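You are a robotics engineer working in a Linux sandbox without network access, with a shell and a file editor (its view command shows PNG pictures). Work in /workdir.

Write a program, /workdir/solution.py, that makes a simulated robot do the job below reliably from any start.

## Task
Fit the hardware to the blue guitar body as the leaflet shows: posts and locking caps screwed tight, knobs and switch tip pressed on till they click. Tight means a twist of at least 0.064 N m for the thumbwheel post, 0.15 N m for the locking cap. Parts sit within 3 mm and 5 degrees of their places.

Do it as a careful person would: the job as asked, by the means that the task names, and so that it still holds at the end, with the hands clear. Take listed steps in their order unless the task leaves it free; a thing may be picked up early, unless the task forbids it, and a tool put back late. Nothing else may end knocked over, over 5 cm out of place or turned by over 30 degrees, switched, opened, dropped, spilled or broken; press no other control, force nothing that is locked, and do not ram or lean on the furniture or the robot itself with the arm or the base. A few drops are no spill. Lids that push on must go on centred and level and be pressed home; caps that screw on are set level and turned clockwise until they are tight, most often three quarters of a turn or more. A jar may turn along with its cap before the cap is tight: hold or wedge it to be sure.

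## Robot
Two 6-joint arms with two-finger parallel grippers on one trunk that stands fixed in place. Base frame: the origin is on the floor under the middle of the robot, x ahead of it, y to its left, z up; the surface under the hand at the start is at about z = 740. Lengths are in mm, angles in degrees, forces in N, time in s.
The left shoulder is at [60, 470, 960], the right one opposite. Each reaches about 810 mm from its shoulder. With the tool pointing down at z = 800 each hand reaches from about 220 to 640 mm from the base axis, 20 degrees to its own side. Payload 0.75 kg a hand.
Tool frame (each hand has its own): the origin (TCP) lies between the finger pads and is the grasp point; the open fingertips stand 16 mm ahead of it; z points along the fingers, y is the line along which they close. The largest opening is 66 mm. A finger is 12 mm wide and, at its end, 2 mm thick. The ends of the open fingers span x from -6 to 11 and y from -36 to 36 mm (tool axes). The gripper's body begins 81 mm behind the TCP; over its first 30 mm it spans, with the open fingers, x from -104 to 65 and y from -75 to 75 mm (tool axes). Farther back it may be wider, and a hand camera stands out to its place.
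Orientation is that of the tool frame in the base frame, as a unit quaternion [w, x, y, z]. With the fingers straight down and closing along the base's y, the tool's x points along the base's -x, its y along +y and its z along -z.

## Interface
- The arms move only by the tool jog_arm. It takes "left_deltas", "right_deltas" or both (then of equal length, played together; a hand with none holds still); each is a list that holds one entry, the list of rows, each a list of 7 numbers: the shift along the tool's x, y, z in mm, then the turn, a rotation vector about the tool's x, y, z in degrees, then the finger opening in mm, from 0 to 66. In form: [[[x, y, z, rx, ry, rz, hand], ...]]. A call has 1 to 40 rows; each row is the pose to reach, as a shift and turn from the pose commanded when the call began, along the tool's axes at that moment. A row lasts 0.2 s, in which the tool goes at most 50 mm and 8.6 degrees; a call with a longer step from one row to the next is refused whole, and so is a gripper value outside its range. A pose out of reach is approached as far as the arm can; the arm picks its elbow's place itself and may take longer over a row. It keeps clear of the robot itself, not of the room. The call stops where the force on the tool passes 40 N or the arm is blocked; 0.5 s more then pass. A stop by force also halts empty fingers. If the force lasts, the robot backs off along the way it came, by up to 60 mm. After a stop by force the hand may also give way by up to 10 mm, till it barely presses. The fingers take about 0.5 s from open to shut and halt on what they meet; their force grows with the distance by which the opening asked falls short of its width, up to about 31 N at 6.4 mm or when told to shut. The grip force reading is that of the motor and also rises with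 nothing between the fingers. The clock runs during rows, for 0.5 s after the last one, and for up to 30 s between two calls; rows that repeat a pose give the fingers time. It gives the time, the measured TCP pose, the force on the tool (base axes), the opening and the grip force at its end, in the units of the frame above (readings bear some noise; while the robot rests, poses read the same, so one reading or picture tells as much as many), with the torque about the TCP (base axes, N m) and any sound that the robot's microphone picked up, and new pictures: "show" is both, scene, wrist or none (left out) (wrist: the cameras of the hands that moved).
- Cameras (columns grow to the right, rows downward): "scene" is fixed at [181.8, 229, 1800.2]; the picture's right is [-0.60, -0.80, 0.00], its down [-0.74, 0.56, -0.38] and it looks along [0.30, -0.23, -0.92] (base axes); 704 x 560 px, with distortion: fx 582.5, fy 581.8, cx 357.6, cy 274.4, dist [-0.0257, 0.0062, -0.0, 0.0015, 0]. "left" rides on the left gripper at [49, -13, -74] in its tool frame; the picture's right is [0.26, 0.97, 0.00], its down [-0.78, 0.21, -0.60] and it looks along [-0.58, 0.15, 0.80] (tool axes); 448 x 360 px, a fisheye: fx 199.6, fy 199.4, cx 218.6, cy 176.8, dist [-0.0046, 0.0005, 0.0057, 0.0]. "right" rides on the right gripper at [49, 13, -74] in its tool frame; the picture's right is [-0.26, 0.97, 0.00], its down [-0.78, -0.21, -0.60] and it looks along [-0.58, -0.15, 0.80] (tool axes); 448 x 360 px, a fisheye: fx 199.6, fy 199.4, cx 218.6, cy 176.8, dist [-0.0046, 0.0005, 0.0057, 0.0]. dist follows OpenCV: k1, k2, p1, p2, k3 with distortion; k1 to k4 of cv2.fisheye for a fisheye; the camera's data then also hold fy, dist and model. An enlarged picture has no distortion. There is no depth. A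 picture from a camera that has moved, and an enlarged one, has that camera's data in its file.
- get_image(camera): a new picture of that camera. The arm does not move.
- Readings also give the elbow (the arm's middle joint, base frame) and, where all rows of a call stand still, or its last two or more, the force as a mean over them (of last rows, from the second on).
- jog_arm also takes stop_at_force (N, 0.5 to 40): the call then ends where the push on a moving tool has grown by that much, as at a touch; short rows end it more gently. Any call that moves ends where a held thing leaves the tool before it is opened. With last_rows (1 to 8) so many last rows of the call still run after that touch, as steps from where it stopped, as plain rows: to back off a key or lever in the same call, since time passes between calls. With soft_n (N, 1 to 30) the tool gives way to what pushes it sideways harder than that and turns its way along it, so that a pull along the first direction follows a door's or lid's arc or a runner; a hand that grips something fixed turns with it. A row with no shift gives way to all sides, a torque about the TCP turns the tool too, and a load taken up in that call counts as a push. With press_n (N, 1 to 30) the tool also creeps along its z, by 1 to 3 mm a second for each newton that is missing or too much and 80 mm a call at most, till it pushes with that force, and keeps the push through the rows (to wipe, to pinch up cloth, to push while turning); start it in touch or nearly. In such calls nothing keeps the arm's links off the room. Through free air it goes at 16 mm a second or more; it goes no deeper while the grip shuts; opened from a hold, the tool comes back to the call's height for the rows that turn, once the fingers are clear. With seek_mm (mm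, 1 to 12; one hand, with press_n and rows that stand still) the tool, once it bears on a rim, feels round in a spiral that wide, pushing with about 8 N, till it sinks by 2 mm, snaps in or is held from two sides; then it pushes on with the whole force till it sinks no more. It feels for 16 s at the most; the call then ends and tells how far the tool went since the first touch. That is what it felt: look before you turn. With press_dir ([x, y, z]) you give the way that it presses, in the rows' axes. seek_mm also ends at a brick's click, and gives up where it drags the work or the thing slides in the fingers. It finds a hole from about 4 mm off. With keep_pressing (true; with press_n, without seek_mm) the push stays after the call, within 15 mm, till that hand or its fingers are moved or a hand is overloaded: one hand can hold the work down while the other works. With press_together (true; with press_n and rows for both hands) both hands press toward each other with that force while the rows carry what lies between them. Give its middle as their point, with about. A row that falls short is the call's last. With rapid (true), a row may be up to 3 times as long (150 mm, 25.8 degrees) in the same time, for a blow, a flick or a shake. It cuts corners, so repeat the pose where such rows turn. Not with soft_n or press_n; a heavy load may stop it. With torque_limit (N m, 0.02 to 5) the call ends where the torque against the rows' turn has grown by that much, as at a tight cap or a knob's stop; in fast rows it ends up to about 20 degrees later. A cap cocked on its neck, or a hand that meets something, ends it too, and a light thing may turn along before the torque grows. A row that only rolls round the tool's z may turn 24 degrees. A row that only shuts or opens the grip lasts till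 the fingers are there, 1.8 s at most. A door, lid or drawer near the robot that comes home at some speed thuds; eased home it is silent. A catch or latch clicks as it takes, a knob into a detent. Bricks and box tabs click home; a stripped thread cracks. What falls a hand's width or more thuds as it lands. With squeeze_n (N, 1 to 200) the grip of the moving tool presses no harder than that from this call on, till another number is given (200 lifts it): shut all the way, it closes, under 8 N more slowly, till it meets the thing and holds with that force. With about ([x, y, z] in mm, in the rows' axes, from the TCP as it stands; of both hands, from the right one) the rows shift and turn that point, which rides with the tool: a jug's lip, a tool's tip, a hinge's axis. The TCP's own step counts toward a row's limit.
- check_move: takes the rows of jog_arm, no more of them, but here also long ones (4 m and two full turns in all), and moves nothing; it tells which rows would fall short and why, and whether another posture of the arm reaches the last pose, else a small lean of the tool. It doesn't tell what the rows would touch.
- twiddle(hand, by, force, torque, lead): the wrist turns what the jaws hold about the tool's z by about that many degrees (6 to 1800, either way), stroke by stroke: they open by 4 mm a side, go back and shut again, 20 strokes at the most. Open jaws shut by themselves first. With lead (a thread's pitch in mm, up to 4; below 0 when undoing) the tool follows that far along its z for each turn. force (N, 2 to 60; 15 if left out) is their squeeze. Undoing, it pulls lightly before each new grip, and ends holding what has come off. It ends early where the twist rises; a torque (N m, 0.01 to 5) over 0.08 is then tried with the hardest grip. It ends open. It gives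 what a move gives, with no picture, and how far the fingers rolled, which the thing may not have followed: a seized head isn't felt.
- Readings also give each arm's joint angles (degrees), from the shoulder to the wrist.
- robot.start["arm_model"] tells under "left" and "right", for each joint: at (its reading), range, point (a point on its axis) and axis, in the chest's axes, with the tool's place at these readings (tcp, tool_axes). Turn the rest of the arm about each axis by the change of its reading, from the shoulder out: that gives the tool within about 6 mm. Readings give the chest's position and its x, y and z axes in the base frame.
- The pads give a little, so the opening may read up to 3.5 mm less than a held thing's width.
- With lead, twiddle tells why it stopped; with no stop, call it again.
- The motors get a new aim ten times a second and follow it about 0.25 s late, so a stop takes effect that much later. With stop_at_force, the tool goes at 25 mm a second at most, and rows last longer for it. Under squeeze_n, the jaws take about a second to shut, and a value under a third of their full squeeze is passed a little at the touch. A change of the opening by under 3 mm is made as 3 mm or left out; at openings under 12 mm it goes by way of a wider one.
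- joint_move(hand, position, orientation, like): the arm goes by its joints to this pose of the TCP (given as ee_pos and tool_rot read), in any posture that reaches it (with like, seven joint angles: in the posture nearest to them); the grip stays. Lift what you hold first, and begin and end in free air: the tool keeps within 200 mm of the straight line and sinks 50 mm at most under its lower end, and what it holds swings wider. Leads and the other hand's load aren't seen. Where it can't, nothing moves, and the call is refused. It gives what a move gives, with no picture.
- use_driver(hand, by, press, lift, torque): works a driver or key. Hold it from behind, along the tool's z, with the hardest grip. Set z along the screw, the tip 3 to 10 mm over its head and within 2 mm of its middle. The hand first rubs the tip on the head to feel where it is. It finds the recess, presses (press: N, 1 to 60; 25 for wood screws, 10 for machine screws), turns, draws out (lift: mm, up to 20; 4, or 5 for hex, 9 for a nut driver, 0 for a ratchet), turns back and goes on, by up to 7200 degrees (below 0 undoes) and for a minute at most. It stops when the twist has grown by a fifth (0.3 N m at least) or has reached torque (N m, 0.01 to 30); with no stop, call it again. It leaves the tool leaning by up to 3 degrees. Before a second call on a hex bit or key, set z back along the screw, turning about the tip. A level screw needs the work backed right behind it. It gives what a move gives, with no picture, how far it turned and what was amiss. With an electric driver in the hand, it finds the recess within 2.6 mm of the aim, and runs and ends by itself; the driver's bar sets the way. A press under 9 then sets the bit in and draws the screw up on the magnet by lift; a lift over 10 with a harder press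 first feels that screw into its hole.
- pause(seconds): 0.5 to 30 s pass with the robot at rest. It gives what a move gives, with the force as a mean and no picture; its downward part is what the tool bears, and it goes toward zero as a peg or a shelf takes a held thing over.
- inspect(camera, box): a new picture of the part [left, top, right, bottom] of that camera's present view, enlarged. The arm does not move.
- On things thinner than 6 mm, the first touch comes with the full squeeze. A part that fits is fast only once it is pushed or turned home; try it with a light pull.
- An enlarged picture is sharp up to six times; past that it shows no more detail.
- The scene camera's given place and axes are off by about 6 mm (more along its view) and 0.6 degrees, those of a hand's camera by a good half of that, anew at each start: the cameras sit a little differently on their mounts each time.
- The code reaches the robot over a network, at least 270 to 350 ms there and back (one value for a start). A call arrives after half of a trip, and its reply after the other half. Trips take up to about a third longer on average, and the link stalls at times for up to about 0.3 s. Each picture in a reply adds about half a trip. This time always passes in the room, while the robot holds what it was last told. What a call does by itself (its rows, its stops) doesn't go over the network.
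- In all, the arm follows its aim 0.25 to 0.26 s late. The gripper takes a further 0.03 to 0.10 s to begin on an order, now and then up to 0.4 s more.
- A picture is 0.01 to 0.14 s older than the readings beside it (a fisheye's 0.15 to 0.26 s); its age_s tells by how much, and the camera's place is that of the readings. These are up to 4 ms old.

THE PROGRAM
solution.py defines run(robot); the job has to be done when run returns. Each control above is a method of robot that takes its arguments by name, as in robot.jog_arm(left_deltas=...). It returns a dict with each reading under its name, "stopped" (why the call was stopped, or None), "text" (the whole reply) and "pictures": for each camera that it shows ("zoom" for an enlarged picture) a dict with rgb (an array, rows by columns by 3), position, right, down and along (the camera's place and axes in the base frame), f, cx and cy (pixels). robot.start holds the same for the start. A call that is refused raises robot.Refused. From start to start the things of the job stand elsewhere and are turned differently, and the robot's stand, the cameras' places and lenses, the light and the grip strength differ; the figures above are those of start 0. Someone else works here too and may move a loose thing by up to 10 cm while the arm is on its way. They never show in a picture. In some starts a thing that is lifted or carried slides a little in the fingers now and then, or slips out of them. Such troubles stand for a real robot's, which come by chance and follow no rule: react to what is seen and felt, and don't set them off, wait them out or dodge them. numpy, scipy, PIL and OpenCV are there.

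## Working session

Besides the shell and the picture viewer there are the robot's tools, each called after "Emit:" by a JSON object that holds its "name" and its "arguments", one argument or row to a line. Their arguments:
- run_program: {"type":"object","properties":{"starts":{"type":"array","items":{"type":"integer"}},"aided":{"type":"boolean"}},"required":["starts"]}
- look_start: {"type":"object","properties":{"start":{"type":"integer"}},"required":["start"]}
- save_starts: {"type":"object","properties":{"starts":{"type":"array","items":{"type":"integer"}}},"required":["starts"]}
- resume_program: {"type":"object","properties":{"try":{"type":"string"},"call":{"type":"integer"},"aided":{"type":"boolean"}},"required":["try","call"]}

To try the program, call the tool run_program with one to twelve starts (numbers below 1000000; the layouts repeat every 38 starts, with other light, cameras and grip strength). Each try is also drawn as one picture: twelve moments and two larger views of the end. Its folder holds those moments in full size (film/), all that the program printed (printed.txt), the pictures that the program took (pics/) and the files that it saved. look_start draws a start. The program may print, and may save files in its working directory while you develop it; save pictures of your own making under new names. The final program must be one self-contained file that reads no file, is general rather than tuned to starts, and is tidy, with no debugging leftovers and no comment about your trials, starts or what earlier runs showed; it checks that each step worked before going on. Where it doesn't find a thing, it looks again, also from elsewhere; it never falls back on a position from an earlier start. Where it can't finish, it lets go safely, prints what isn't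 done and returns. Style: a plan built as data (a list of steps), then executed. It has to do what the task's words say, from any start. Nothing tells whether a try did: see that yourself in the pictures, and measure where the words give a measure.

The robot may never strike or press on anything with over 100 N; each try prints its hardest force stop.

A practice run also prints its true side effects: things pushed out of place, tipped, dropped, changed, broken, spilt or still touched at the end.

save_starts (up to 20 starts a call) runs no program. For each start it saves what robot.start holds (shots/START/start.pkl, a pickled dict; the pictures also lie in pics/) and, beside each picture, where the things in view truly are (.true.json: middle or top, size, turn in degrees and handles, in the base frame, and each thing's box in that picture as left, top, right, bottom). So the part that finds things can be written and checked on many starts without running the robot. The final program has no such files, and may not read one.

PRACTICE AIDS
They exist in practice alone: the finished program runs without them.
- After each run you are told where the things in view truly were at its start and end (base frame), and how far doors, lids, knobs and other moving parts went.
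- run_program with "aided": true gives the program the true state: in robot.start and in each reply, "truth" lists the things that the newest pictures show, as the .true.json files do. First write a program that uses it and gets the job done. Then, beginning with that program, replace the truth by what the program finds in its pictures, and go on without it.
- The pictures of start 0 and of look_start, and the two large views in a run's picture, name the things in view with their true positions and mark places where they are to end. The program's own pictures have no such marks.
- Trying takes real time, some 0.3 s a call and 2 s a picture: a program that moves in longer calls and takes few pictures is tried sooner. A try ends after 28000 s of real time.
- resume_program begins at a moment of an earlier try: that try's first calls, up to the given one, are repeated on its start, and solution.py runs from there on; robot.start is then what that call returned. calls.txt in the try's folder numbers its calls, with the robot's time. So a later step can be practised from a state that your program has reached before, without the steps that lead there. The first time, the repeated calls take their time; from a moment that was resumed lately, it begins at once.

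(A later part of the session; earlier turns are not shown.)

```bash
cd /workdir && cat s/f_kinematics.py s/g_hand.py s/h_bench.py
```

```text
# ---------------------------------------------------------------- kinematics

SIDES = {'left': -1, 'right': 1}
JOINT_AXES = np.array([Z, Y, Y, Z, Y, Z])
LINKS = np.array([[0, 0, 0], [59.55, 0, 300], [0, 0, 300], [0, 0, 0], [0, 0, 0], [0, 0, 199.74]])
JOINT_RANGE = np.array([[-150, -95, 20, -160, 12, -168], [150, 66, 168, 160, 120, 168]])
LONGEST_SPAN = 592
MOUNTS = {'left': pose((48.63, -12.85, -73.8), turn((-31.18, -23.96, 72.45))),
          'right': pose((48.63, 12.85, -73.8), turn((-25.72, -33.37, 100.82)))}


def chain(joints):
    """The joints' axes and origins and the tool's pose, seen from the shoulder."""
    rotation, place, axes, origins = np.eye(3), np.zeros(3), [], []
    for angle, axis, link in zip(joints, JOINT_AXES, LINKS):
        axes.append(rotation @ axis)
        origins.append(place)
        rotation = rotation @ turn(axis * angle)
        place = place + rotation @ link
    return np.array(axes), np.array(origins), pose(place, rotation)


def forward(joints):
    return chain(joints)[2]


def span_of(tools):
    """How far the wrist is from the shoulder."""
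    return norm(tools[..., :3, 3] - LINKS[5, 2] * tools[..., :3, 2], axis=-1)


def backward(tools):
    """The joint angles for tool poses seen from the shoulder; NaN beyond the arm's reach."""
    wrist = tools[..., :3, 3] - LINKS[5, 2] * tools[..., :3, 2]
    upper, lower, span = norm(LINKS[1]), norm(LINKS[2]), span_of(tools)
    span = np.where((span > 10) & (span < upper + lower), span, np.nan)
    crank = np.arctan2(LINKS[1, 0], LINKS[1, 2])
    waist = np.arctan2(wrist[..., 1], wrist[..., 0])
    shoulder = np.arccos(wrist[..., 2] / span) - np.arccos((upper ** 2 + span ** 2 - lower ** 2) / (2 * upper * span))
    elbow = np.arccos((span ** 2 - upper ** 2 - lower ** 2) / (2 * upper * lower))
    cos, sin, cos_pitch, sin_pitch = np.cos(waist), np.sin(waist), np.cos(shoulder + elbow), np.sin(shoulder + elbow)
    forearm = np.stack([cos * cos_pitch, sin * cos_pitch, -sin_pitch, -sin, cos, 0 * cos,
                        cos * sin_pitch, sin * sin_pitch, cos_pitch], axis=-1).reshape(*cos.shape, 3, 3)
    rest = np.moveaxis(forearm @ tools[..., :3, :3], (-2, -1), (0, 1))
    return np.degrees(np.stack([waist, shoulder - crank, elbow + crank, np.arctan2(rest[1, 2], rest[0, 2]),
                                np.arccos(rest[2, 2].clip(-1, 1)), np.arctan2(rest[2, 1], -rest[2, 0])], axis=-1))


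def jacobian(joints):
    """The tool's shift and turn for one degree of each joint."""
    axes, origins, tool = chain(joints)
    return np.vstack([np.radians(np.cross(axes, tool[:3, 3] - origins)).T, axes.T])


def weight_on(joints):
    """Gravity's torque about each joint, roughly in N m."""
    axes, origins, tool = chain(joints)
    centres = np.array([0.65 * origins[2], (origins[2] + origins[3]) / 2, apply(tool, (-15, 0, -110))])
    carried = np.array([[1, 1, 1], [1, 1, 1], [0, 1, 1], [0, 0, 1], [0, 0, 1], [0, 0, 1]])
    levers = carried @ centres - carried.sum(axis=1, keepdims=True) * origins
    return (axes[:, 1] * levers[:, 0] - axes[:, 0] * levers[:, 1]) / 100


class Calibration:
    """Where a hand and its camera truly are, as learnt from pictures of known shapes."""

    SHIFT, OFFSET, FLEX, MOUNT = slice(0, 3), slice(3, 9), slice(9, 15), slice(15, 21)
    SPREAD = np.r_[70, 70, 4, 2, 0.7, 0.8, 3, 3, 3, 1e-3, 0.05, 0.1, 0.3, 0.3, 0.3, 3.5, 3.5, 4, 0.3, 0.3, 0.3]
    PLAY = np.r_[0.35, 0.35, 0.35, 0.1, 0.1, 0.1]

    def __init__(self, side, shoulder):
        self.side, self.nominal = side, shoulder
        self.errors, self.sightings = np.zeros(len(self.SPREAD)), []
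        self.covariance = np.diag(self.SPREAD ** 2)

    @property
    def shoulder(self):
        return pose(self.errors[self.SHIFT]) @ self.nominal

    @property
    def mount(self):
        return moved(MOUNTS[self.side], self.errors[self.MOUNT])

    def bend(self, joints):
        return self.errors[self.OFFSET] + self.errors[self.FLEX] * weight_on(joints)

    def tool(self, joints):
        return self.shoulder @ forward(joints + self.bend(joints))

    def camera(self, joints):
        return self.tool(joints) @ self.mount

    def joints(self, tool):
        """The joint readings at which the tool truly has this pose."""
        true = backward(inverse(self.shoulder) @ tool)
        return true if np.isnan(true[0]) else true - self.bend(true - self.errors[self.OFFSET])

    def strain(self, tools):
        """The rough joint readings for many tool poses, and how awkward each pose is; infinite out of reach."""
        tools = inverse(self.shoulder) @ tools
        joints, span = backward(tools) - self.errors[self.OFFSET], span_of(tools)
        room = np.minimum(joints - JOINT_RANGE[0], JOINT_RANGE[1] - joints).min(axis=-1)
        return joints, np.where((room > 0) & (span < LONGEST_SPAN), ramp(span, 560, 600) ** 2 + ramp(room, 15, 0), np.inf)

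    def note(self, joints, seen, information):
        """Add a shape's pose as the camera saw it: the body's, or with no joints the fingers'."""
        self.sightings.append((joints, seen, information))

    def misfits(self, errors):
        self.errors = errors
        rows = [errors / self.SPREAD]
        for joints, seen, information in self.sightings:
            camera = self.mount if joints is None else self.camera(joints)
            rows.append(information @ change_to(np.eye(4), camera @ seen))
        return np.concatenate(rows)

    def solve(self):
        result = least_squares(self.misfits, self.errors, x_scale=self.SPREAD, loss='soft_l1', f_scale=2, max_nfev=12)
        self.errors, self.covariance = result.x, np.linalg.inv(result.jac.T @ result.jac)

    def weigh(self, found, eye, play):
        """The weights for a fit's misfit, allowing for the play of the arm."""
        covariance = np.linalg.inv(found.information / 4 + np.eye(6) * 1e-4) + spread_about(pose(eye), np.eye(4), play)
        return np.linalg.cholesky(np.linalg.inv(covariance)).T



# ---------------------------------------------------------------------- hands

PINCH = np.array([3.4, 0.5, 14.75])        # the middle between the fingertips, in the tool's frame
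FINGER_SECTIONS = np.array([(16, -1.8, 8.5, 0, 2), (-9, -9.2, 17.2, 1.7, 12.8), (-34, -19, 24.5, 3, 22),
                            (-75, -30, 30, 3, 45)])      # z, then the spans in x and y
FINGER = np.array([(x, y, z - 16 + PINCH[2]) for z in (16, 13, 10, 6, 1, -4, -10, -17, -25, -34, -50, -70)
                   for section in [[np.interp(-z, -FINGER_SECTIONS[:, 0], side) for side in FINGER_SECTIONS.T]]
                   for x in np.linspace(*section[1:3], 3 if z > 8 else 5) for y in section[3:]])
HOUSING = np.array([(x, y, z) for x in (-42, -6, 30) for y in range(-75, 76, 25) for z in (-72, -103)]
                   + [(x, y, z) for x, z in ((-70, -100), (-100, -92), (-118, -118), (-76, -140)) for y in (-21, 0, 21)]
                   + [(x, y, z) for x, z in ((47, -67), (63, -80), (60, -105)) for y in (-26, -9, 9, 26)]
                   + [(x, y, z) for x in (-35, 35) for y in (-42, 42) for z in (-140, -185, -230)], float)


def finger_points(opening):
    """Points on both fingers, in the tool's frame."""
    return np.vstack([(FINGER + Y * opening / 2) * [1, side, 1] + Y * PINCH[1] for side in (1, -1)])


def gripper_shape(opening):
    points = finger_points(opening).reshape(2, -1, 3)
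    return Shape([*points, block(45, 90, -110, -75, (-10, 0))], spacing=50)


def fingertips(opening):
    """The ends of the fingers as their camera sees them."""
    end = np.array([(-1.8, 0, 0), (8.5, 0, 0), (-1.3, 2, 0), (8, 2, 0),
                    (-9.2, 1.7, -25), (17.2, 1.7, -25), (-9.2, 12.8, -25), (13, 12.8, -25)]) + Y * opening / 2
    shape = Shape([end * [1, side, 1] + PINCH * [0, 1, 1] for side in (1, -1)], spacing=1.5)
    shape.sharp &= shape.points[:, 2] > PINCH[2] - 24.5
    return shape


def pointing(heading, lean):
    """A tool's turn: fingers down and their camera toward the heading's back, then leaned toward the heading."""
    return turn(Z * heading) @ turn(Y * (180 - lean))


def paced(waypoints, speed=1.0):
    """Joint angles a row apart along straight joint moves through the waypoints, eased in and out."""
    dense = np.vstack([waypoints[:1]] + [np.linspace(a, b, int(abs(b - a).max() / 3) + 2)[1:]
                                         for a, b in zip(waypoints, waypoints[1:])])
    tools = [forward(joints) for joints in dense]
    steps = [max(norm(change[:3]) / 42, norm(change[3:]) / 7.5, 1e-6) for change in map(change_to, tools[1:], tools)]
    progress = np.r_[0, np.cumsum(steps)] / speed
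    count = int(progress[-1] + min(2.2, 0.9 + 3 * np.sqrt(progress[-1])))
    pace = np.minimum(np.minimum(np.arange(count) + 1, np.arange(count, 0, -1)), 2.5) if count else np.ones(1)
    return np.array([np.interp(np.cumsum(pace) / pace.sum() * progress[-1], progress, angles) for angles in dense.T]).T


class Hand:
    """One arm with its gripper and camera. It leads each joint by that joint's sag and friction."""

    HOME = pose((250, 0, 60), pointing(0, 0))
    STIFFNESS = np.radians([43, 265, 227, 10.4, 37, 10.4])     # N m for a degree

    def __init__(self, robot, side):
        sign = SIDES[side]
        self.robot, self.side, self.fold = robot, side, np.array([sign, 1, 1, sign, 1, sign])
        self.base = np.array([60, -470 * sign, 960])
        self.model = Calibration(side, pose(self.base - (490, -70, 793)))
        self.lead = np.array([[0, 0, -0.1, 0, -0.1, 0], [0.1, 0.8, 0.38, 0.16, 0.16, 0.16]]).T     # sag, friction
        self.doubt = np.array([np.diag([0.2, 0.3 * friction]) ** 2 for friction in self.lead[:, 1]])
        self.opening, self.tint, self.lens_shifts = 66.0, 0.0, []
        self.lens = View(robot.start['pictures'][side], np.eye(4))
        self.read(robot.start)
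        self.aim = None

    def read(self, reply):
        """Take in a reply's readings. The joint angles are rounded, so the tool's pose refines them."""
        self.reply = reply
        joints = np.array(reply[f'{self.side}_joint angles'])[[0, 1, 3, 4, 5, 6]] * self.fold
        tool = pose(reply[f'{self.side}_ee_pos'] - self.base,
                    Rotation.from_quat(np.roll(reply[f'{self.side}_tool_rot'], -1)).as_matrix())
        self.joints = joints + np.linalg.lstsq(np.vstack([jacobian(joints), 1.4 * np.eye(6)]),
                                               np.r_[change_to(tool, forward(joints)), np.zeros(6)], rcond=None)[0]
        self.width = reply[f'{self.side}_grip_width']
        if self.side in reply.get('pictures', {}):
            read_camera = self.camera_in(reply['pictures'][self.side]) @ inverse(MOUNTS[self.side])
            self.lens_shifts.append(read_camera[:3, 3] - forward(self.joints)[:3, 3])

    @property
    def tool(self):
        return self.model.tool(self.joints)

    def camera_in(self, picture):
        u, _, vt = np.linalg.svd(np.array([picture['right'], picture['down'], picture['along']]).T)
        return pose(picture['position'] - self.base, u @ vt)

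    def view_of(self, picture, screens):
        """A view from this hand's camera; the picture's data also tell where the arm was."""
        read_tool = pose(-np.median(self.lens_shifts, axis=0)) @ self.camera_in(picture) @ inverse(MOUNTS[self.side])
        self.joints = backward(read_tool)
        fingers = gripper_shape(self.width), self.tool, 0.5 if self.opening < self.width else 2
        view = View(picture, self.model.camera(self.joints), [fingers, *screens], self.tint)
        view.joints, view.tool = self.joints, self.tool
        return view

    def zoom(self, points, screens=()):
        """An enlarged view that takes in the points."""
        self.lens.camera = self.model.camera(self.joints)
        pixels = self.lens.project(points)
        half = np.clip(np.ptp(pixels, axis=0).max() / 2, 30, 150)
        middle = np.clip((pixels.min(axis=0) + pixels.max(axis=0)) / 2, half, self.lens.size - half)
        box = [int(round(value)) for value in (*(middle - half), *(middle + half))]
        return self.view_of(self.robot.inspect(camera=self.side, box=box)['pictures']['zoom'], screens)

    def resume(self):
        """Tell the arm its pose outright, since rows count from the pose that it was last told."""
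        self.aim = self.joints + self.offset(self.joints, 0)
        tool = forward(self.aim)
        self.read(self.robot.joint_move(
            hand=self.side, position=(tool[:3, 3] + self.base).tolist(),
            orientation=np.roll(Rotation.from_matrix(tool[:3, :3]).as_quat(), 1).tolist()))

    def offset(self, joints, sense):
        """How far the aim has to lead the joints while they move in the given senses."""
        return self.lead[:, 0] - Y[[0, 1, 0, 0, 0, 0]] * 0.15 * (weight_on(joints)[1] - 6.5) + sense * self.lead[:, 1]

    def send(self, aims, opening=None, **options):
        """Give the motors a row for each aim. Tells whether the rows ran to their end."""
        self.opening = self.opening if opening is None else float(np.clip(opening, 0, 66))
        tools = [forward(self.aim)]
        for last, aim in zip([self.aim, *aims], aims):
            change = change_to(forward(aim), tools[-1])
            count = int(max(norm(change[:3]) / 48, norm(change[3:]) / 8.3)) + 1
            tools += [forward(between) for between in np.linspace(last, aim, count + 1)[1:]]
        for first in range(0, len(tools) - 1, 40):
            steps = inverse(tools[first]) @ np.array(tools[first + 1:first + 41])
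            rows = [[*step[:3, 3].tolist(), *turn_of(step).tolist(), self.opening] for step in steps]
            extra = options if first + 41 >= len(tools) else {}
            self.read(self.robot.jog_arm(**{f'{self.side}_deltas': [rows]}, **extra))
            if self.reply['stopped']:
                self.resume()
                return False
        self.aim = aims[-1]
        return True

    def move(self, *waypoints, speed=1.0, free=True, relax=True, **options):
        """Go through joint waypoints. What a move in free air falls short by teaches the lead."""
        if self.aim is None:
            self.resume()
        start, goal = self.joints, waypoints[-1]
        path, aims, sense = paced(np.array([start, *waypoints]), speed), [], np.zeros(6)
        marks = start
        for joints in path:
            moving = abs(joints - marks) > 0.02
            sense, marks = np.where(moving, np.sign(joints - marks), sense), np.where(moving, joints, marks)
            aims.append(joints + self.offset(joints, sense))
        aims += aims[-1:] * 2 + [goal + self.offset(goal, 0)] * relax
        completed = self.send(aims, **options)
        if completed and free:
            self.learn(goal - self.joints, sense, goal - start)
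        return completed

    def learn(self, shortfall, sense, travel):
        for joint in np.flatnonzero(sense):
            doubt, part = self.doubt[joint], np.array([1, sense[joint]])
            doubt += np.diag([0.02 + 0.002 * abs(travel[joint]), 0.003 + 0.0005 * abs(travel[joint])]) ** 2
            gain = doubt @ part / (part @ doubt @ part + 0.06 ** 2)
            self.lead[joint] += gain * np.clip(shortfall[joint], -0.6, 0.6)
            doubt -= np.outer(gain, part @ doubt)

    def grip(self, opening, **options):
        """Open or shut the fingers where they are."""
        return self.send([self.aim], opening, **options)

    def line_to(self, tool, step=12):
        """The joint waypoints of a straight move."""
        start = self.tool
        change = change_to(tool, start)
        count = int(norm(change[:3]) / step) + 1
        return [self.within_reach(moved(start, change * (k + 1) / count)) for k in range(count)]

    def within_reach(self, tool):
        """The joints for a tool pose, drawn in toward the shoulder if the arm is too short for it."""
        for _ in range(100):
            if span_of(inverse(self.model.shoulder) @ tool) < LONGEST_SPAN + 6:
                break
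            tool = pose(2 * unit(self.model.shoulder[:3, 3] - apply(tool, -LINKS[5])) * [1, 1, 0]) @ tool
        return self.model.joints(tool)

    def rates(self, point):
        """How a point of the tool's frame shifts, and the tool turns, for a degree of each joint."""
        rates = jacobian(self.joints + self.model.bend(self.joints))
        rates[:3] += np.radians(np.cross(rates[3:].T, self.tool[:3, :3] @ point)).T
        return rates

    def dip(self, point):
        """The way that a point of the tool's frame goes for each millimetre that the shoulder alone lowers it."""
        way = self.rates(point)[:3, 1]
        return way / -way[2]

    def settle(self, tool, point=PINCH, within=(0.8, 0.8, 1.5), tries=4):
        """Bring a point of the tool's frame to where it is at a tool pose, moving as few of the big joints as may be.

        within: the tolerances across the way that the shoulder lowers the point, along it, and in the heading.
        """
        across, along, heading = within
        weights = np.diag(1 / np.array([across, across, along, 1.5, 1.5, heading]))
        weights[:2, 2] = self.dip(point)[:2] / across
        for attempt in range(tries + 1):
            error = weights @ np.r_[apply(tool, point) - apply(self.tool, point), change_to(tool, self.tool)[3:]]
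            if (abs(error) < 1).all() or attempt == tries:
                return (abs(error) < 2).all()
            rates = weights @ self.rates(point)
            for joints in ([3, 4, 5], [1, 3, 4, 5], [0, 3, 4, 5], [0, 1, 3, 4, 5], list(range(6))):
                step = np.zeros(6)
                step[joints] = np.linalg.lstsq(rates[:, joints], error, rcond=None)[0]
                if (abs(error - rates @ step) < 0.7).all():
                    break
            self.move(self.joints + step)

    def sink(self, depth, point):
        """Lower a point of the tool's frame by the shoulder alone, so that no other joint slips."""
        return self.move(self.joints + Y[[0, 1, 0, 0, 0, 0]] * depth / -self.rates(point)[2, 1], free=False)

    def push(self, force, point):
        """Lean on the joints' springs so that a point of the tool's frame pushes with a force."""
        torques = np.degrees(self.rates(point)[:3].T @ force) / 1000
        aim = self.joints + self.offset(self.joints, ramp(torques / self.STIFFNESS, -0.1, 0.1) * 2 - 1) + torques / self.STIFFNESS
        return self.send(list(np.linspace(self.aim, aim, 4)[1:]) + [aim] * 2)


class Bench:
    """What is known of the things on the bench."""

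    def __init__(self):
        self.loose, self.fitted = [], []
        self.leaflet, self.leaflet_width = pose((190, 0, 0)), 1.8
        self.platform = -240

    def screens(self, without=None):
        """What may hide the body's landmarks from a camera."""
        return [(part.kind.screen, part.pose, 1) for part in self.fitted if part.kind.shape is not without]

    def note(self, parts):
        """Add loose parts, in place of those that were thought to lie there."""
        for part in parts:
            self.loose = [other for other in self.loose if not 0.5 < other.kind.radius / part.kind.radius < 2
                          or norm(middle_of(other) - middle_of(part)) > 7] + [part]

    def forget(self, part):
        self.loose = [other for other in self.loose if other is not part]

    def solids(self, without=None):
        return FITTINGS + [apply(part.pose, piece) for part in self.loose + self.fitted if part is not without
                           for piece in part.kind.pieces]

    def obstacles(self, without=None):
        relief = Relief(GROUND.heights)
        for solid in self.solids(without):
            relief.add(solid)
        for back in range(-4, 145, 4):
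            half = 212 * self.leaflet_width + 6
            relief.add(apply(self.leaflet, oblong(90, half, TABLE + 1.8 * (back + 8), (back + 90, 0))))
        relief.add(oblong(200, 700, 45, (self.platform - 200, 0)))
        return Obstacles(relief)


class Obstacles:
    """Tells how much room a gripper has."""

    def __init__(self, relief):
        self.relief, self.near, self.wary, self.wide = relief, *(relief.widened(margin) for margin in (1, 3, 9))

    def clearance(self, relief, tools, points):
        points = np.swapaxes(tools[..., :3, :3].astype(np.float32) @ points.T.astype(np.float32)
                             + tools[..., :3, 3:].astype(np.float32), -1, -2)
        return (points[..., 2] - relief.at(points)).min(axis=-1)

    def tightness(self, tools, opening):
        """How tight it is around the gripper at each pose; infinite if it touches something."""
        fingers = finger_points(opening)
        least = np.minimum(self.clearance(self.near, tools, fingers), self.clearance(self.wide, tools, HOUSING) - 3)
        costs = 0.6 * ramp(least, 2, 0.4) + (self.clearance(self.wary, tools, fingers) < 0) + (least < 0.4) * (6 - 2 * least)
        return np.where(least > -1.5, costs, np.inf)

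    def passable(self, tools, opening, load=np.zeros((0, 3))):
        return self.clearance(self.wide, tools, np.vstack([finger_points(opening)[::2], HOUSING, load])) > 12

    def in_sight(self, eyes, point):
        """Whether nothing rises into the lines from a point to the eyes."""
        lines = point + unit(eyes - point)[..., None, :] * np.geomspace(22, 250, 24)[:, None]
        return (lines[..., 2] > self.wary.at(lines)).all(axis=-1)
```

```bash
cd /workdir && cat s/i_plan.py s/j_look.py
```

```text
# ------------------------------------------------------------------ planning

Grasps = namedtuple('Grasps', 'tools widths costs')          # tool poses in the part's frame
Transfer = namedtuple('Transfer', 'hand grasp width opening source target final')
GAP = 3.0            # between a part and each open finger
SET_DOWN_COST = 4.0
SKEWS = list(itertools.product((0, 10, -10, 20, -20, 30, -30), (0, 8, -8, 16, -16)))


@functools.cache
def grasps_of(kind):
    """Every way to pinch a part, with a cost that grows as the pads cover less of it."""
    tools, widths, costs = [], [], []
    for axis, width, half, low, high, offset in kind.grips:
        along, middle = np.cross(axis, Z), axis * offset + Z * (low + high) / 2
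        face = np.array([a * along + z * Z for a in np.arange(-half, half + 0.1) if abs(a) < 12
                         for z in np.arange(low + 0.25, high, 0.5)])
        covers = []
        for lean, side in itertools.product(np.arange(0, 360, 7.5), (1, -1)):
            ahead = turn(axis * lean) @ -Z
            rotation = np.c_[np.cross(side * axis, ahead), side * axis, ahead]
            for depth, shift in itertools.product((-3, -1.5, 0, 1.5, 3, 5), (-2, 0, 2)):
                tips = middle + depth * ahead + shift * rotation[:, 0]
                across, behind = abs((tips - face) @ rotation[:, 0]), (tips - face) @ ahead
                cover = (ramp(behind, 0.3, 2.5) * ramp(behind, 14, 6) * ramp(across, 6.5, 3)).sum()
                tools.append(pose(tips - rotation @ PINCH, rotation))
                covers.append(cover * (1 - 0.03 * abs(shift)))
        widths += [width] * len(covers)
        costs += [2 * (1 - cover / max(covers)) + (offset != 0) if cover > 0.3 * max(covers) else np.inf for cover in covers]
    good = np.isfinite(costs)
    return Grasps(np.array(tools)[good], np.array(widths)[good], np.array(costs)[good])


def alike(kind, place):
    """The poses in which a part lies just as it does in this one."""
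    if kind.round and abs(place[2, 2]) > np.cos(np.radians(35)):
        return [place @ pose(rotation=turn(Z * angle)) for angle in range(0, 360, 15)]
    if kind.round:
        side = unit(np.cross(Z, place[:3, 2]))
        place = pose(place[:3, 3], np.c_[np.cross(side, place[:3, 2]), side, place[:3, 2]])
    return [place, place @ pose(rotation=turn(Z * 180))]


def nearest_alike(kind, place, other):
    """Of the poses in which a part looks the same, the one nearest to another."""
    relative = place[:3, :3].T @ other[:3, :3]
    angle = np.degrees(np.arctan2(relative[1, 0] - relative[0, 1], relative[0, 0] + relative[1, 1]))
    return place @ pose(rotation=turn(Z * (angle if kind.round else 180 * round(angle / 180))))


class Station:
    """A place where a part lies or could be put, and what each hand's grasps cost there.

    skews: turns by which the fingers may meet the part askew; it gives way as they shut.
    watched: whether the hand's camera needs a good view of it.
    slack: how much farther than usual the tool may lean.
    """

    def __init__(self, kind, place, hands, grasps, toll=0.0, skews=((0, 0),), watched=False, slack=0):
        middle = apply(place, kind.middle)
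        self.places = np.array([pose(middle, turn(Z * yaw) @ turn(other[:3, 0] * roll)) @ pose(-middle) @ other
                                for other in alike(kind, place) for yaw, roll in skews])
        self.grasps, self.checked, self.gap = grasps, False, GAP + 6 * (len(skews) > 1)
        tools = self.places[:, None] @ grasps.tools
        lean = np.degrees(np.arccos(np.clip(-tools[..., 2, 2], -1, 1)))
        self.usable = (lean < 60 + slack) & (abs(tools[..., 2, 1]) < 0.5 + slack / 100)
        self.tools = tools[self.usable]
        self.costs = np.full((len(hands), *lean.shape), np.inf)
        for costs, hand in zip(self.costs, hands):
            joints, strain = hand.model.strain(self.tools)
            twist = np.nan_to_num(abs(joints[:, [3, 5]])).sum(axis=1)
            slant = np.degrees(np.arccos(unit((self.tools @ hand.model.mount)[:, :3, 3] - place[:3, 3])[:, 2]))
            costs[self.usable] = (toll + strain + (lean[self.usable] / 60) ** 2 + twist / 600
                                  + (0.3 + 1.2 * watched) * ramp(slant, 45, 80))
        self.costs += np.resize(np.abs(skews) @ [1 / 15, 1 / 6], len(self.places))[:, None]

    def check(self, obstacles):
        """Add what the surroundings cost. This is slow, so it is done only for promising stations."""
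        widths = np.broadcast_to(self.grasps.widths, self.usable.shape)[self.usable]
        reached, added = np.isfinite(self.costs[:, self.usable]).any(axis=0), np.zeros(len(widths))
        for width in set(widths):
            chosen = np.flatnonzero(reached & (widths == width))
            for batch in np.array_split(chosen, len(chosen) // 1000 + 1):
                added[batch] = obstacles.tightness(self.tools[batch], min(width + 2 * self.gap, 66))
        self.costs[:, self.usable] += added
        self.checked = True
        return self

    def best_place(self, hand_number=0, grasp_number=0):
        return self.places[self.costs[hand_number, :, grasp_number].argmin()]


def resting_stations(kind, obstacles, hands, grasps):
    """Roomy places to set a part down, on the mat or the body: handy ones for each hand, and some for all."""
    grid = np.mgrid[-170:170:8, -430:430:8].reshape(2, -1).T
    stations = []
    for level, toll in ((MAT, 0), (0, 1.5)):
        room = Relief(cv2.distanceTransform((abs(obstacles.relief.heights - level) < 0.01).astype(np.uint8), cv2.DIST_L2, 3))
        points = grid[room.at(grid) > 10]
        ranges = np.array([norm(points - hand.model.shoulder[:2, 3], axis=1) for hand in hands])
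        for rest in kind.steady_rests:
            for heading in kind.headings(rest, 30):
                outline = apply(kind.resting(rest, heading, np.zeros(2), 0), kind.shape.points[::7])[:, :2]
                spare = room.at(points[:, None] + outline).min(axis=1)
                for reach in [*abs(ranges - 420)] * (level == MAT) + [ranges.max(axis=0)] * 2:
                    costs = np.where(spare > 5, reach / 50 + 4 * ramp(spare, 45, 5), np.inf)
                    if np.isfinite(costs).any():
                        best = costs.argmin()
                        stations.append(Station(kind, kind.resting(rest, heading, points[best], level), hands, grasps,
                                                toll / 2 + ramp(spare[best], 30, 5)))
                        spare[norm(points - points[best], axis=1) < 50] = 0
    return stations


def cheapest_route(stations):
    """The stations on the cheapest way from the first to the second, and the first leg's hand and grasp."""
    costs = np.array([(station.costs.min(axis=1) + station.grasps.costs / 2).ravel() for station in stations])
    remaining, following = np.full(len(stations), np.inf), np.ones(len(stations), int)
    remaining[1] = 0
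    for _ in range(5):
        onward = costs + remaining[:, None]
        onward[0] = np.inf
        totals = costs + onward.min(axis=0)
        choices = totals.argmin(axis=1)
        remaining, following = totals.min(axis=1) + SET_DOWN_COST, onward.argmin(axis=0)[choices]
        remaining[1] = 0
    if not np.isfinite(remaining[0]):
        return [], None
    route = [following[0]]
    while route[-1] != 1 and len(route) < 6:
        route.append(following[route[-1]])
    return [stations[index] for index in route], divmod(choices[0], len(stations[0].grasps.costs))


def plan(part, goal, hands, obstacles):
    """The first of the cheapest run of transfers that takes a part to its goal, by way of set-downs if need be."""
    kind, grasps = part.kind, grasps_of(part.kind)
    source = Station(kind, part.pose, hands, grasps).check(obstacles)
    if np.isinf(source.costs.min()):
        source = Station(kind, part.pose, hands, grasps, skews=SKEWS).check(obstacles)
    target = Station(kind, goal, hands, grasps, watched=True).check(obstacles)
    stations = [source, target]
    direct = source.costs.min(axis=1) + target.costs.min(axis=1) + grasps.costs
    if direct.min() > source.costs.min() + target.costs.min() + SET_DOWN_COST:
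        stations += resting_stations(kind, obstacles, hands, grasps)
    route, leg = cheapest_route(stations)
    while unchecked := [station for station in route if not station.checked]:
        for station in unchecked:
            station.check(obstacles)
        route, leg = cheapest_route(stations)
    if not route:
        raise Trouble(f'no grasp takes the {kind.name} to its place')
    width = grasps.widths[leg[1]]
    return Transfer(hands[leg[0]], grasps.tools[leg[1]], width, min(width + 2 * source.gap, 66),
                    source.best_place(*leg), route[0].best_place(*leg), route[0] is target)


def best_stroke(kind, place, hands, obstacles):
    """A hand, and the tool poses along which it turns a round part clockwise about its axis the farthest."""
    _, width, _, low, high, _ = kind.grips[0]
    leans = np.arange(-45, 46, 5)
    grasps = np.array([pose((4 * sine, 0, low + (high - low) / 4 + 5 * abs(sine)), pointing(0, lean)) @ pose(-PINCH)
                       for lean, sine in zip(leans, np.sin(np.radians(leans)))])
    tools = place @ np.array([pose(rotation=turn(-Z * angle)) for angle in range(0, 360, 5)]) @ grasps[:, None]
    roomy, choices = obstacles.tightness(tools, width + 2 * GAP) < 6, []
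    for hand in hands:
        joints, strain = hand.model.strain(tools)
        onward = roomy & np.isfinite(strain) & (abs(np.roll(joints, -1, axis=1) - joints) < 20).all(axis=2)
        lengths = np.zeros(onward.shape, int)
        for _ in range(37):
            lengths = onward * (1 + np.roll(lengths, -1, axis=1))
        scores = np.log(lengths + 0.1) - (leans[:, None] / 55) ** 2
        grasp, first = np.unravel_index(scores.argmax(), scores.shape)
        choices.append((scores.max(), hand, np.roll(tools[grasp], -first, axis=0)[:lengths[grasp, first]]))
    _, hand, stroke = max(choices, key=lambda choice: choice[0])
    if len(stroke) < 5:
        raise Trouble('no hand can turn it')
    return hand, stroke


# ------------------------------------------------------------------- looking

SIGHT = unit((-0.15, 0, 1))        # a line of sight that passes the fingers, in the tool's frame
STANCES = np.array([pointing(heading, lean) for heading in range(0, 360, 15) for lean in range(-42, 60, 10)])
CALIBRATION_POSES = [(60, 150, 0, 0), (70, 95, 80, 10), (20, 110, 150, -25), (90, 135, -75, 15), (30, 95, -140, -30),
                     (150, 110, 0, 35), (120, 185, 0, -20), (10, 85, 20, 40)]     # back, up, heading, lean
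SURVEY_POINTS = [(x, y, MAT) for y in (335, -345) for x in (-115, 25, 165)]
BODY_POINTS = [(0, 110, 0), (0, -100, 0), (-150, 0, MAT), (170, 0, MAT)]
NO_LOAD = np.zeros((0, 3))


class Lookout:
    """Moves the hands about the bench and looks at it."""

    def __init__(self, robot):
        self.bench, self.hands = Bench(), [Hand(robot, side) for side in SIDES]
        self.bench.platform = 190 + self.hands[0].model.shoulder[0, 3] - 60
        self.out, self.looks = list(self.hands), []

    def park(self, hand):
        self.out.remove(hand)
        self.carry(hand, hand.model.shoulder @ Hand.HOME)

    def travel(self, hand, tool, load=NO_LOAD, **options):
        """Take a hand to a pose. The other hand withdraws first."""
        for other in [other for other in self.out if other is not hand]:
            self.park(other)
        self.out = [hand]
        return self.carry(hand, tool, load, **options)

    def carry(self, hand, tool, load=NO_LOAD, **options):
        """Move on the lowest level at which the gripper and its load pass over everything."""
        obstacles, start, goal = self.bench.obstacles(), hand.tool, hand.within_reach(tool)
        opening = max(hand.width, options.get('opening', 0))
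        for level in np.r_[-100, np.arange(-20, 260, 20)]:
            ends = [hand.within_reach(raised(end, max(level - end[2, 3], 0))) for end in (start, tool)]
            between = np.linspace(*ends, int(abs(ends[1] - ends[0]).max() / 1.5) + 2) + hand.model.bend(goal)
            tools = hand.model.shoulder @ np.array([forward(joints) for joints in between])
            away = np.min([norm(tools[:, :2, 3] - end[:2, 3], axis=1) + 60 * norm(tools[:, :3, :2] - end[:3, :2], axis=(1, 2))
                           for end in (start, tool)], axis=0) > 6
            if obstacles.passable(tools[away], opening, load).all():
                break
        return hand.move(*[joints for joints, end in zip(ends, (start, tool)) if level > end[2, 3]], goal, **options)

    def prepare(self):
        """Calibrate both hands, find the leaflet and take stock of the parts."""
        left, right = self.hands
        views = self.calibrate(right)
        left.model.errors[left.model.SHIFT] = right.model.errors[right.model.SHIFT]
        views += self.calibrate(left)
        self.bench.platform = 130 + left.model.shoulder[0, 3]
        leaflet, score = find_leaflet(views)
        if score > 0.6:
            self.bench.leaflet, self.bench.leaflet_width = leaflet, 1
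        for point in SURVEY_POINTS:
            self.survey(np.array(point, float))

    def calibrate(self, hand):
        """Learn where the hand truly is from pictures of the body and of its own fingers."""
        model, views = hand.model, []
        for back, height, heading, lean in CALIBRATION_POSES:
            outward = unit(-model.shoulder[:3, 3] * [1, 1, 0])
            tool = pose(Z * height - outward * back, pointing(bearing(outward) - heading * SIDES[hand.side], lean))
            joints = hand.within_reach(tool)
            if (joints < JOINT_RANGE[0]).any() or (joints > JOINT_RANGE[1]).any():
                continue
            self.travel(hand, tool, show='wrist', opening=66)
            view, place = hand.view_of(hand.reply['pictures'][hand.side], []), np.eye(4)
            if len(views) < 3:
                view.use(blueness(view.rgb) * 100)
                place = fit([view], BODY, find_body(view)[0], [30, 30, 10, 5, 5, 5], 30).pose
                view.use(view.rgb)
            found = fit([view], BODY, place, [30, 30, 10, 5, 5, 5], 8)
            if found.score > 0.45 and found.seen > 25:
                model.note(view.joints, inverse(view.camera) @ found.pose, model.weigh(found, view.eye, model.PLAY))
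                model.solve()
                views.append(view)
        if len(views) < 5:
            raise Trouble(f'the {hand.side} camera does not find the guitar body')
        self.find_fingers(hand)
        for view in views:
            view.camera, view.screens = model.camera(view.joints), [(gripper_shape(66), model.tool(view.joints), 3)]
        hand.tint = tint_of(views)
        for view in views:
            view.tint = hand.tint
        return views

    def find_fingers(self, hand):
        hand.grip(24)
        view = hand.zoom(apply(hand.tool, ball(PINCH - 8 * Z, 24)))
        view.camera, view.screens = hand.model.mount, []
        spread = np.diag([0.1, 0.1, 0.6, 0.15, 0.15, 0.4]) ** 2
        spread[:3, :3] += hand.model.covariance[hand.model.MOUNT, hand.model.MOUNT][:3, :3]
        found = fit([view], fingertips(hand.width), np.eye(4), 4 * spread, 20)
        if found.score > 0.4:
            play = np.r_[0.1, 0.1, 0.6, 0.3, 0.3, 0.5]
            hand.model.note(None, inverse(view.camera) @ found.pose, hand.model.weigh(found, view.eye, play))
            hand.model.solve()

    def look_at(self, point, distance, slant):
        """Bring a hand to where it sees a point, from another direction than in earlier looks."""
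        obstacles, choices, sights = self.bench.obstacles(), [], STANCES @ SIGHT
        stale = sum(4 * ramp(norm(sights - sight, axis=1), 0.7, 0.2) for at, sight in self.looks if norm(at - point) < 60)
        for hand, further in itertools.product(self.hands, (1, 1.3, 1.7)):
            tools, eyes = np.tile(np.eye(4), (len(STANCES), 1, 1)), point - distance * further * sights
            tools[:, :3, :3], tools[:, :3, 3] = STANCES, eyes - STANCES @ hand.model.mount[:3, 3]
            joints, costs = hand.model.strain(tools)
            costs += (abs(np.degrees(np.arccos(-sights[:, 2])) - slant) / 20 + 4 * (further - 1) + 2 * (hand not in self.out)
                      + np.nan_to_num(abs(joints - hand.joints)).max(axis=1) / 60 + 5 * ~obstacles.in_sight(eyes, point))
            costs = np.where(obstacles.passable(tools, 66), costs + stale, np.inf)
            choices.append((costs.min(), len(choices), hand, tools[costs.argmin()]))
        cost, _, hand, tool = min(choices)
        if np.isinf(cost):
            raise Trouble('no camera can get near')
        self.travel(hand, tool, opening=66)
        self.looks.append((point, tool[:3, :3] @ SIGHT))
        return hand

    def picture(self, hand, point, radius):
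        """A classified view of a point's surroundings from where the hand is."""
        view = hand.zoom(ball(point, radius), [(LEAFLET_SHAPE, self.bench.leaflet, 8)])
        classify(view, self.bench.solids())
        return view

    def survey(self, point):
        """Look over the surroundings of a point, and take note of the parts that were not known."""
        hand = self.look_at(point, 250, 22)
        wide = self.picture(hand, point, 135)
        tried = [middle_of(part) for part in self.bench.loose if part.kind.radius < 30]
        hide(wide, self.bench.solids(), 4)
        self.bench.note(find_parts([wide], large=True))
        while spots := [spot for pixel, size, _, whole in patches(wide) for spot in [wide.on_level(pixel, MAT + 5)]
                        if (whole or size < 30) and size < 60 and all(norm(spot - other) > 12 for other in tried)
                        and angle_between(wide.eye - spot, Z) < 50]:
            tried.append(spots[0])
            self.bench.note(find_parts([self.picture(hand, spots[0], 40), wide], large=False))

    def look_again(self, hand, part):
        """Bring what is known of a loose part up to date. Gives it as it lies now, if it is there, and the view."""
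        self.bench.forget(part)
        view = self.picture(hand, middle_of(part), part.kind.radius + 18)
        matches = [search(kind, [view], view.project(middle_of(part)), 10) for kind in KINDS
                   if kind is part.kind or (kind.colours[0] == part.kind.colours[0] and 0.5 < kind.radius / part.kind.radius < 2)]
        best = max(matches + [refine(part.kind, part.pose, [view])], key=lambda found: found.score)
        if best.score < 0.4:
            return None, view
        self.bench.note([best])
        return (best if best.kind is part.kind else None), view

    def loose_parts(self, kind, near=None):
        """The loose parts of a kind. If none is known, look for one: first near a point, then everywhere."""
        points = [] if near is None else [near] * 2
        for point in points + (SURVEY_POINTS + BODY_POINTS) * 2:
            if parts := [part for part in self.bench.loose if part.kind is kind]:
                return parts
            self.survey(np.array(point, float))
        raise Trouble(f'no {kind.name} is to be seen')
```

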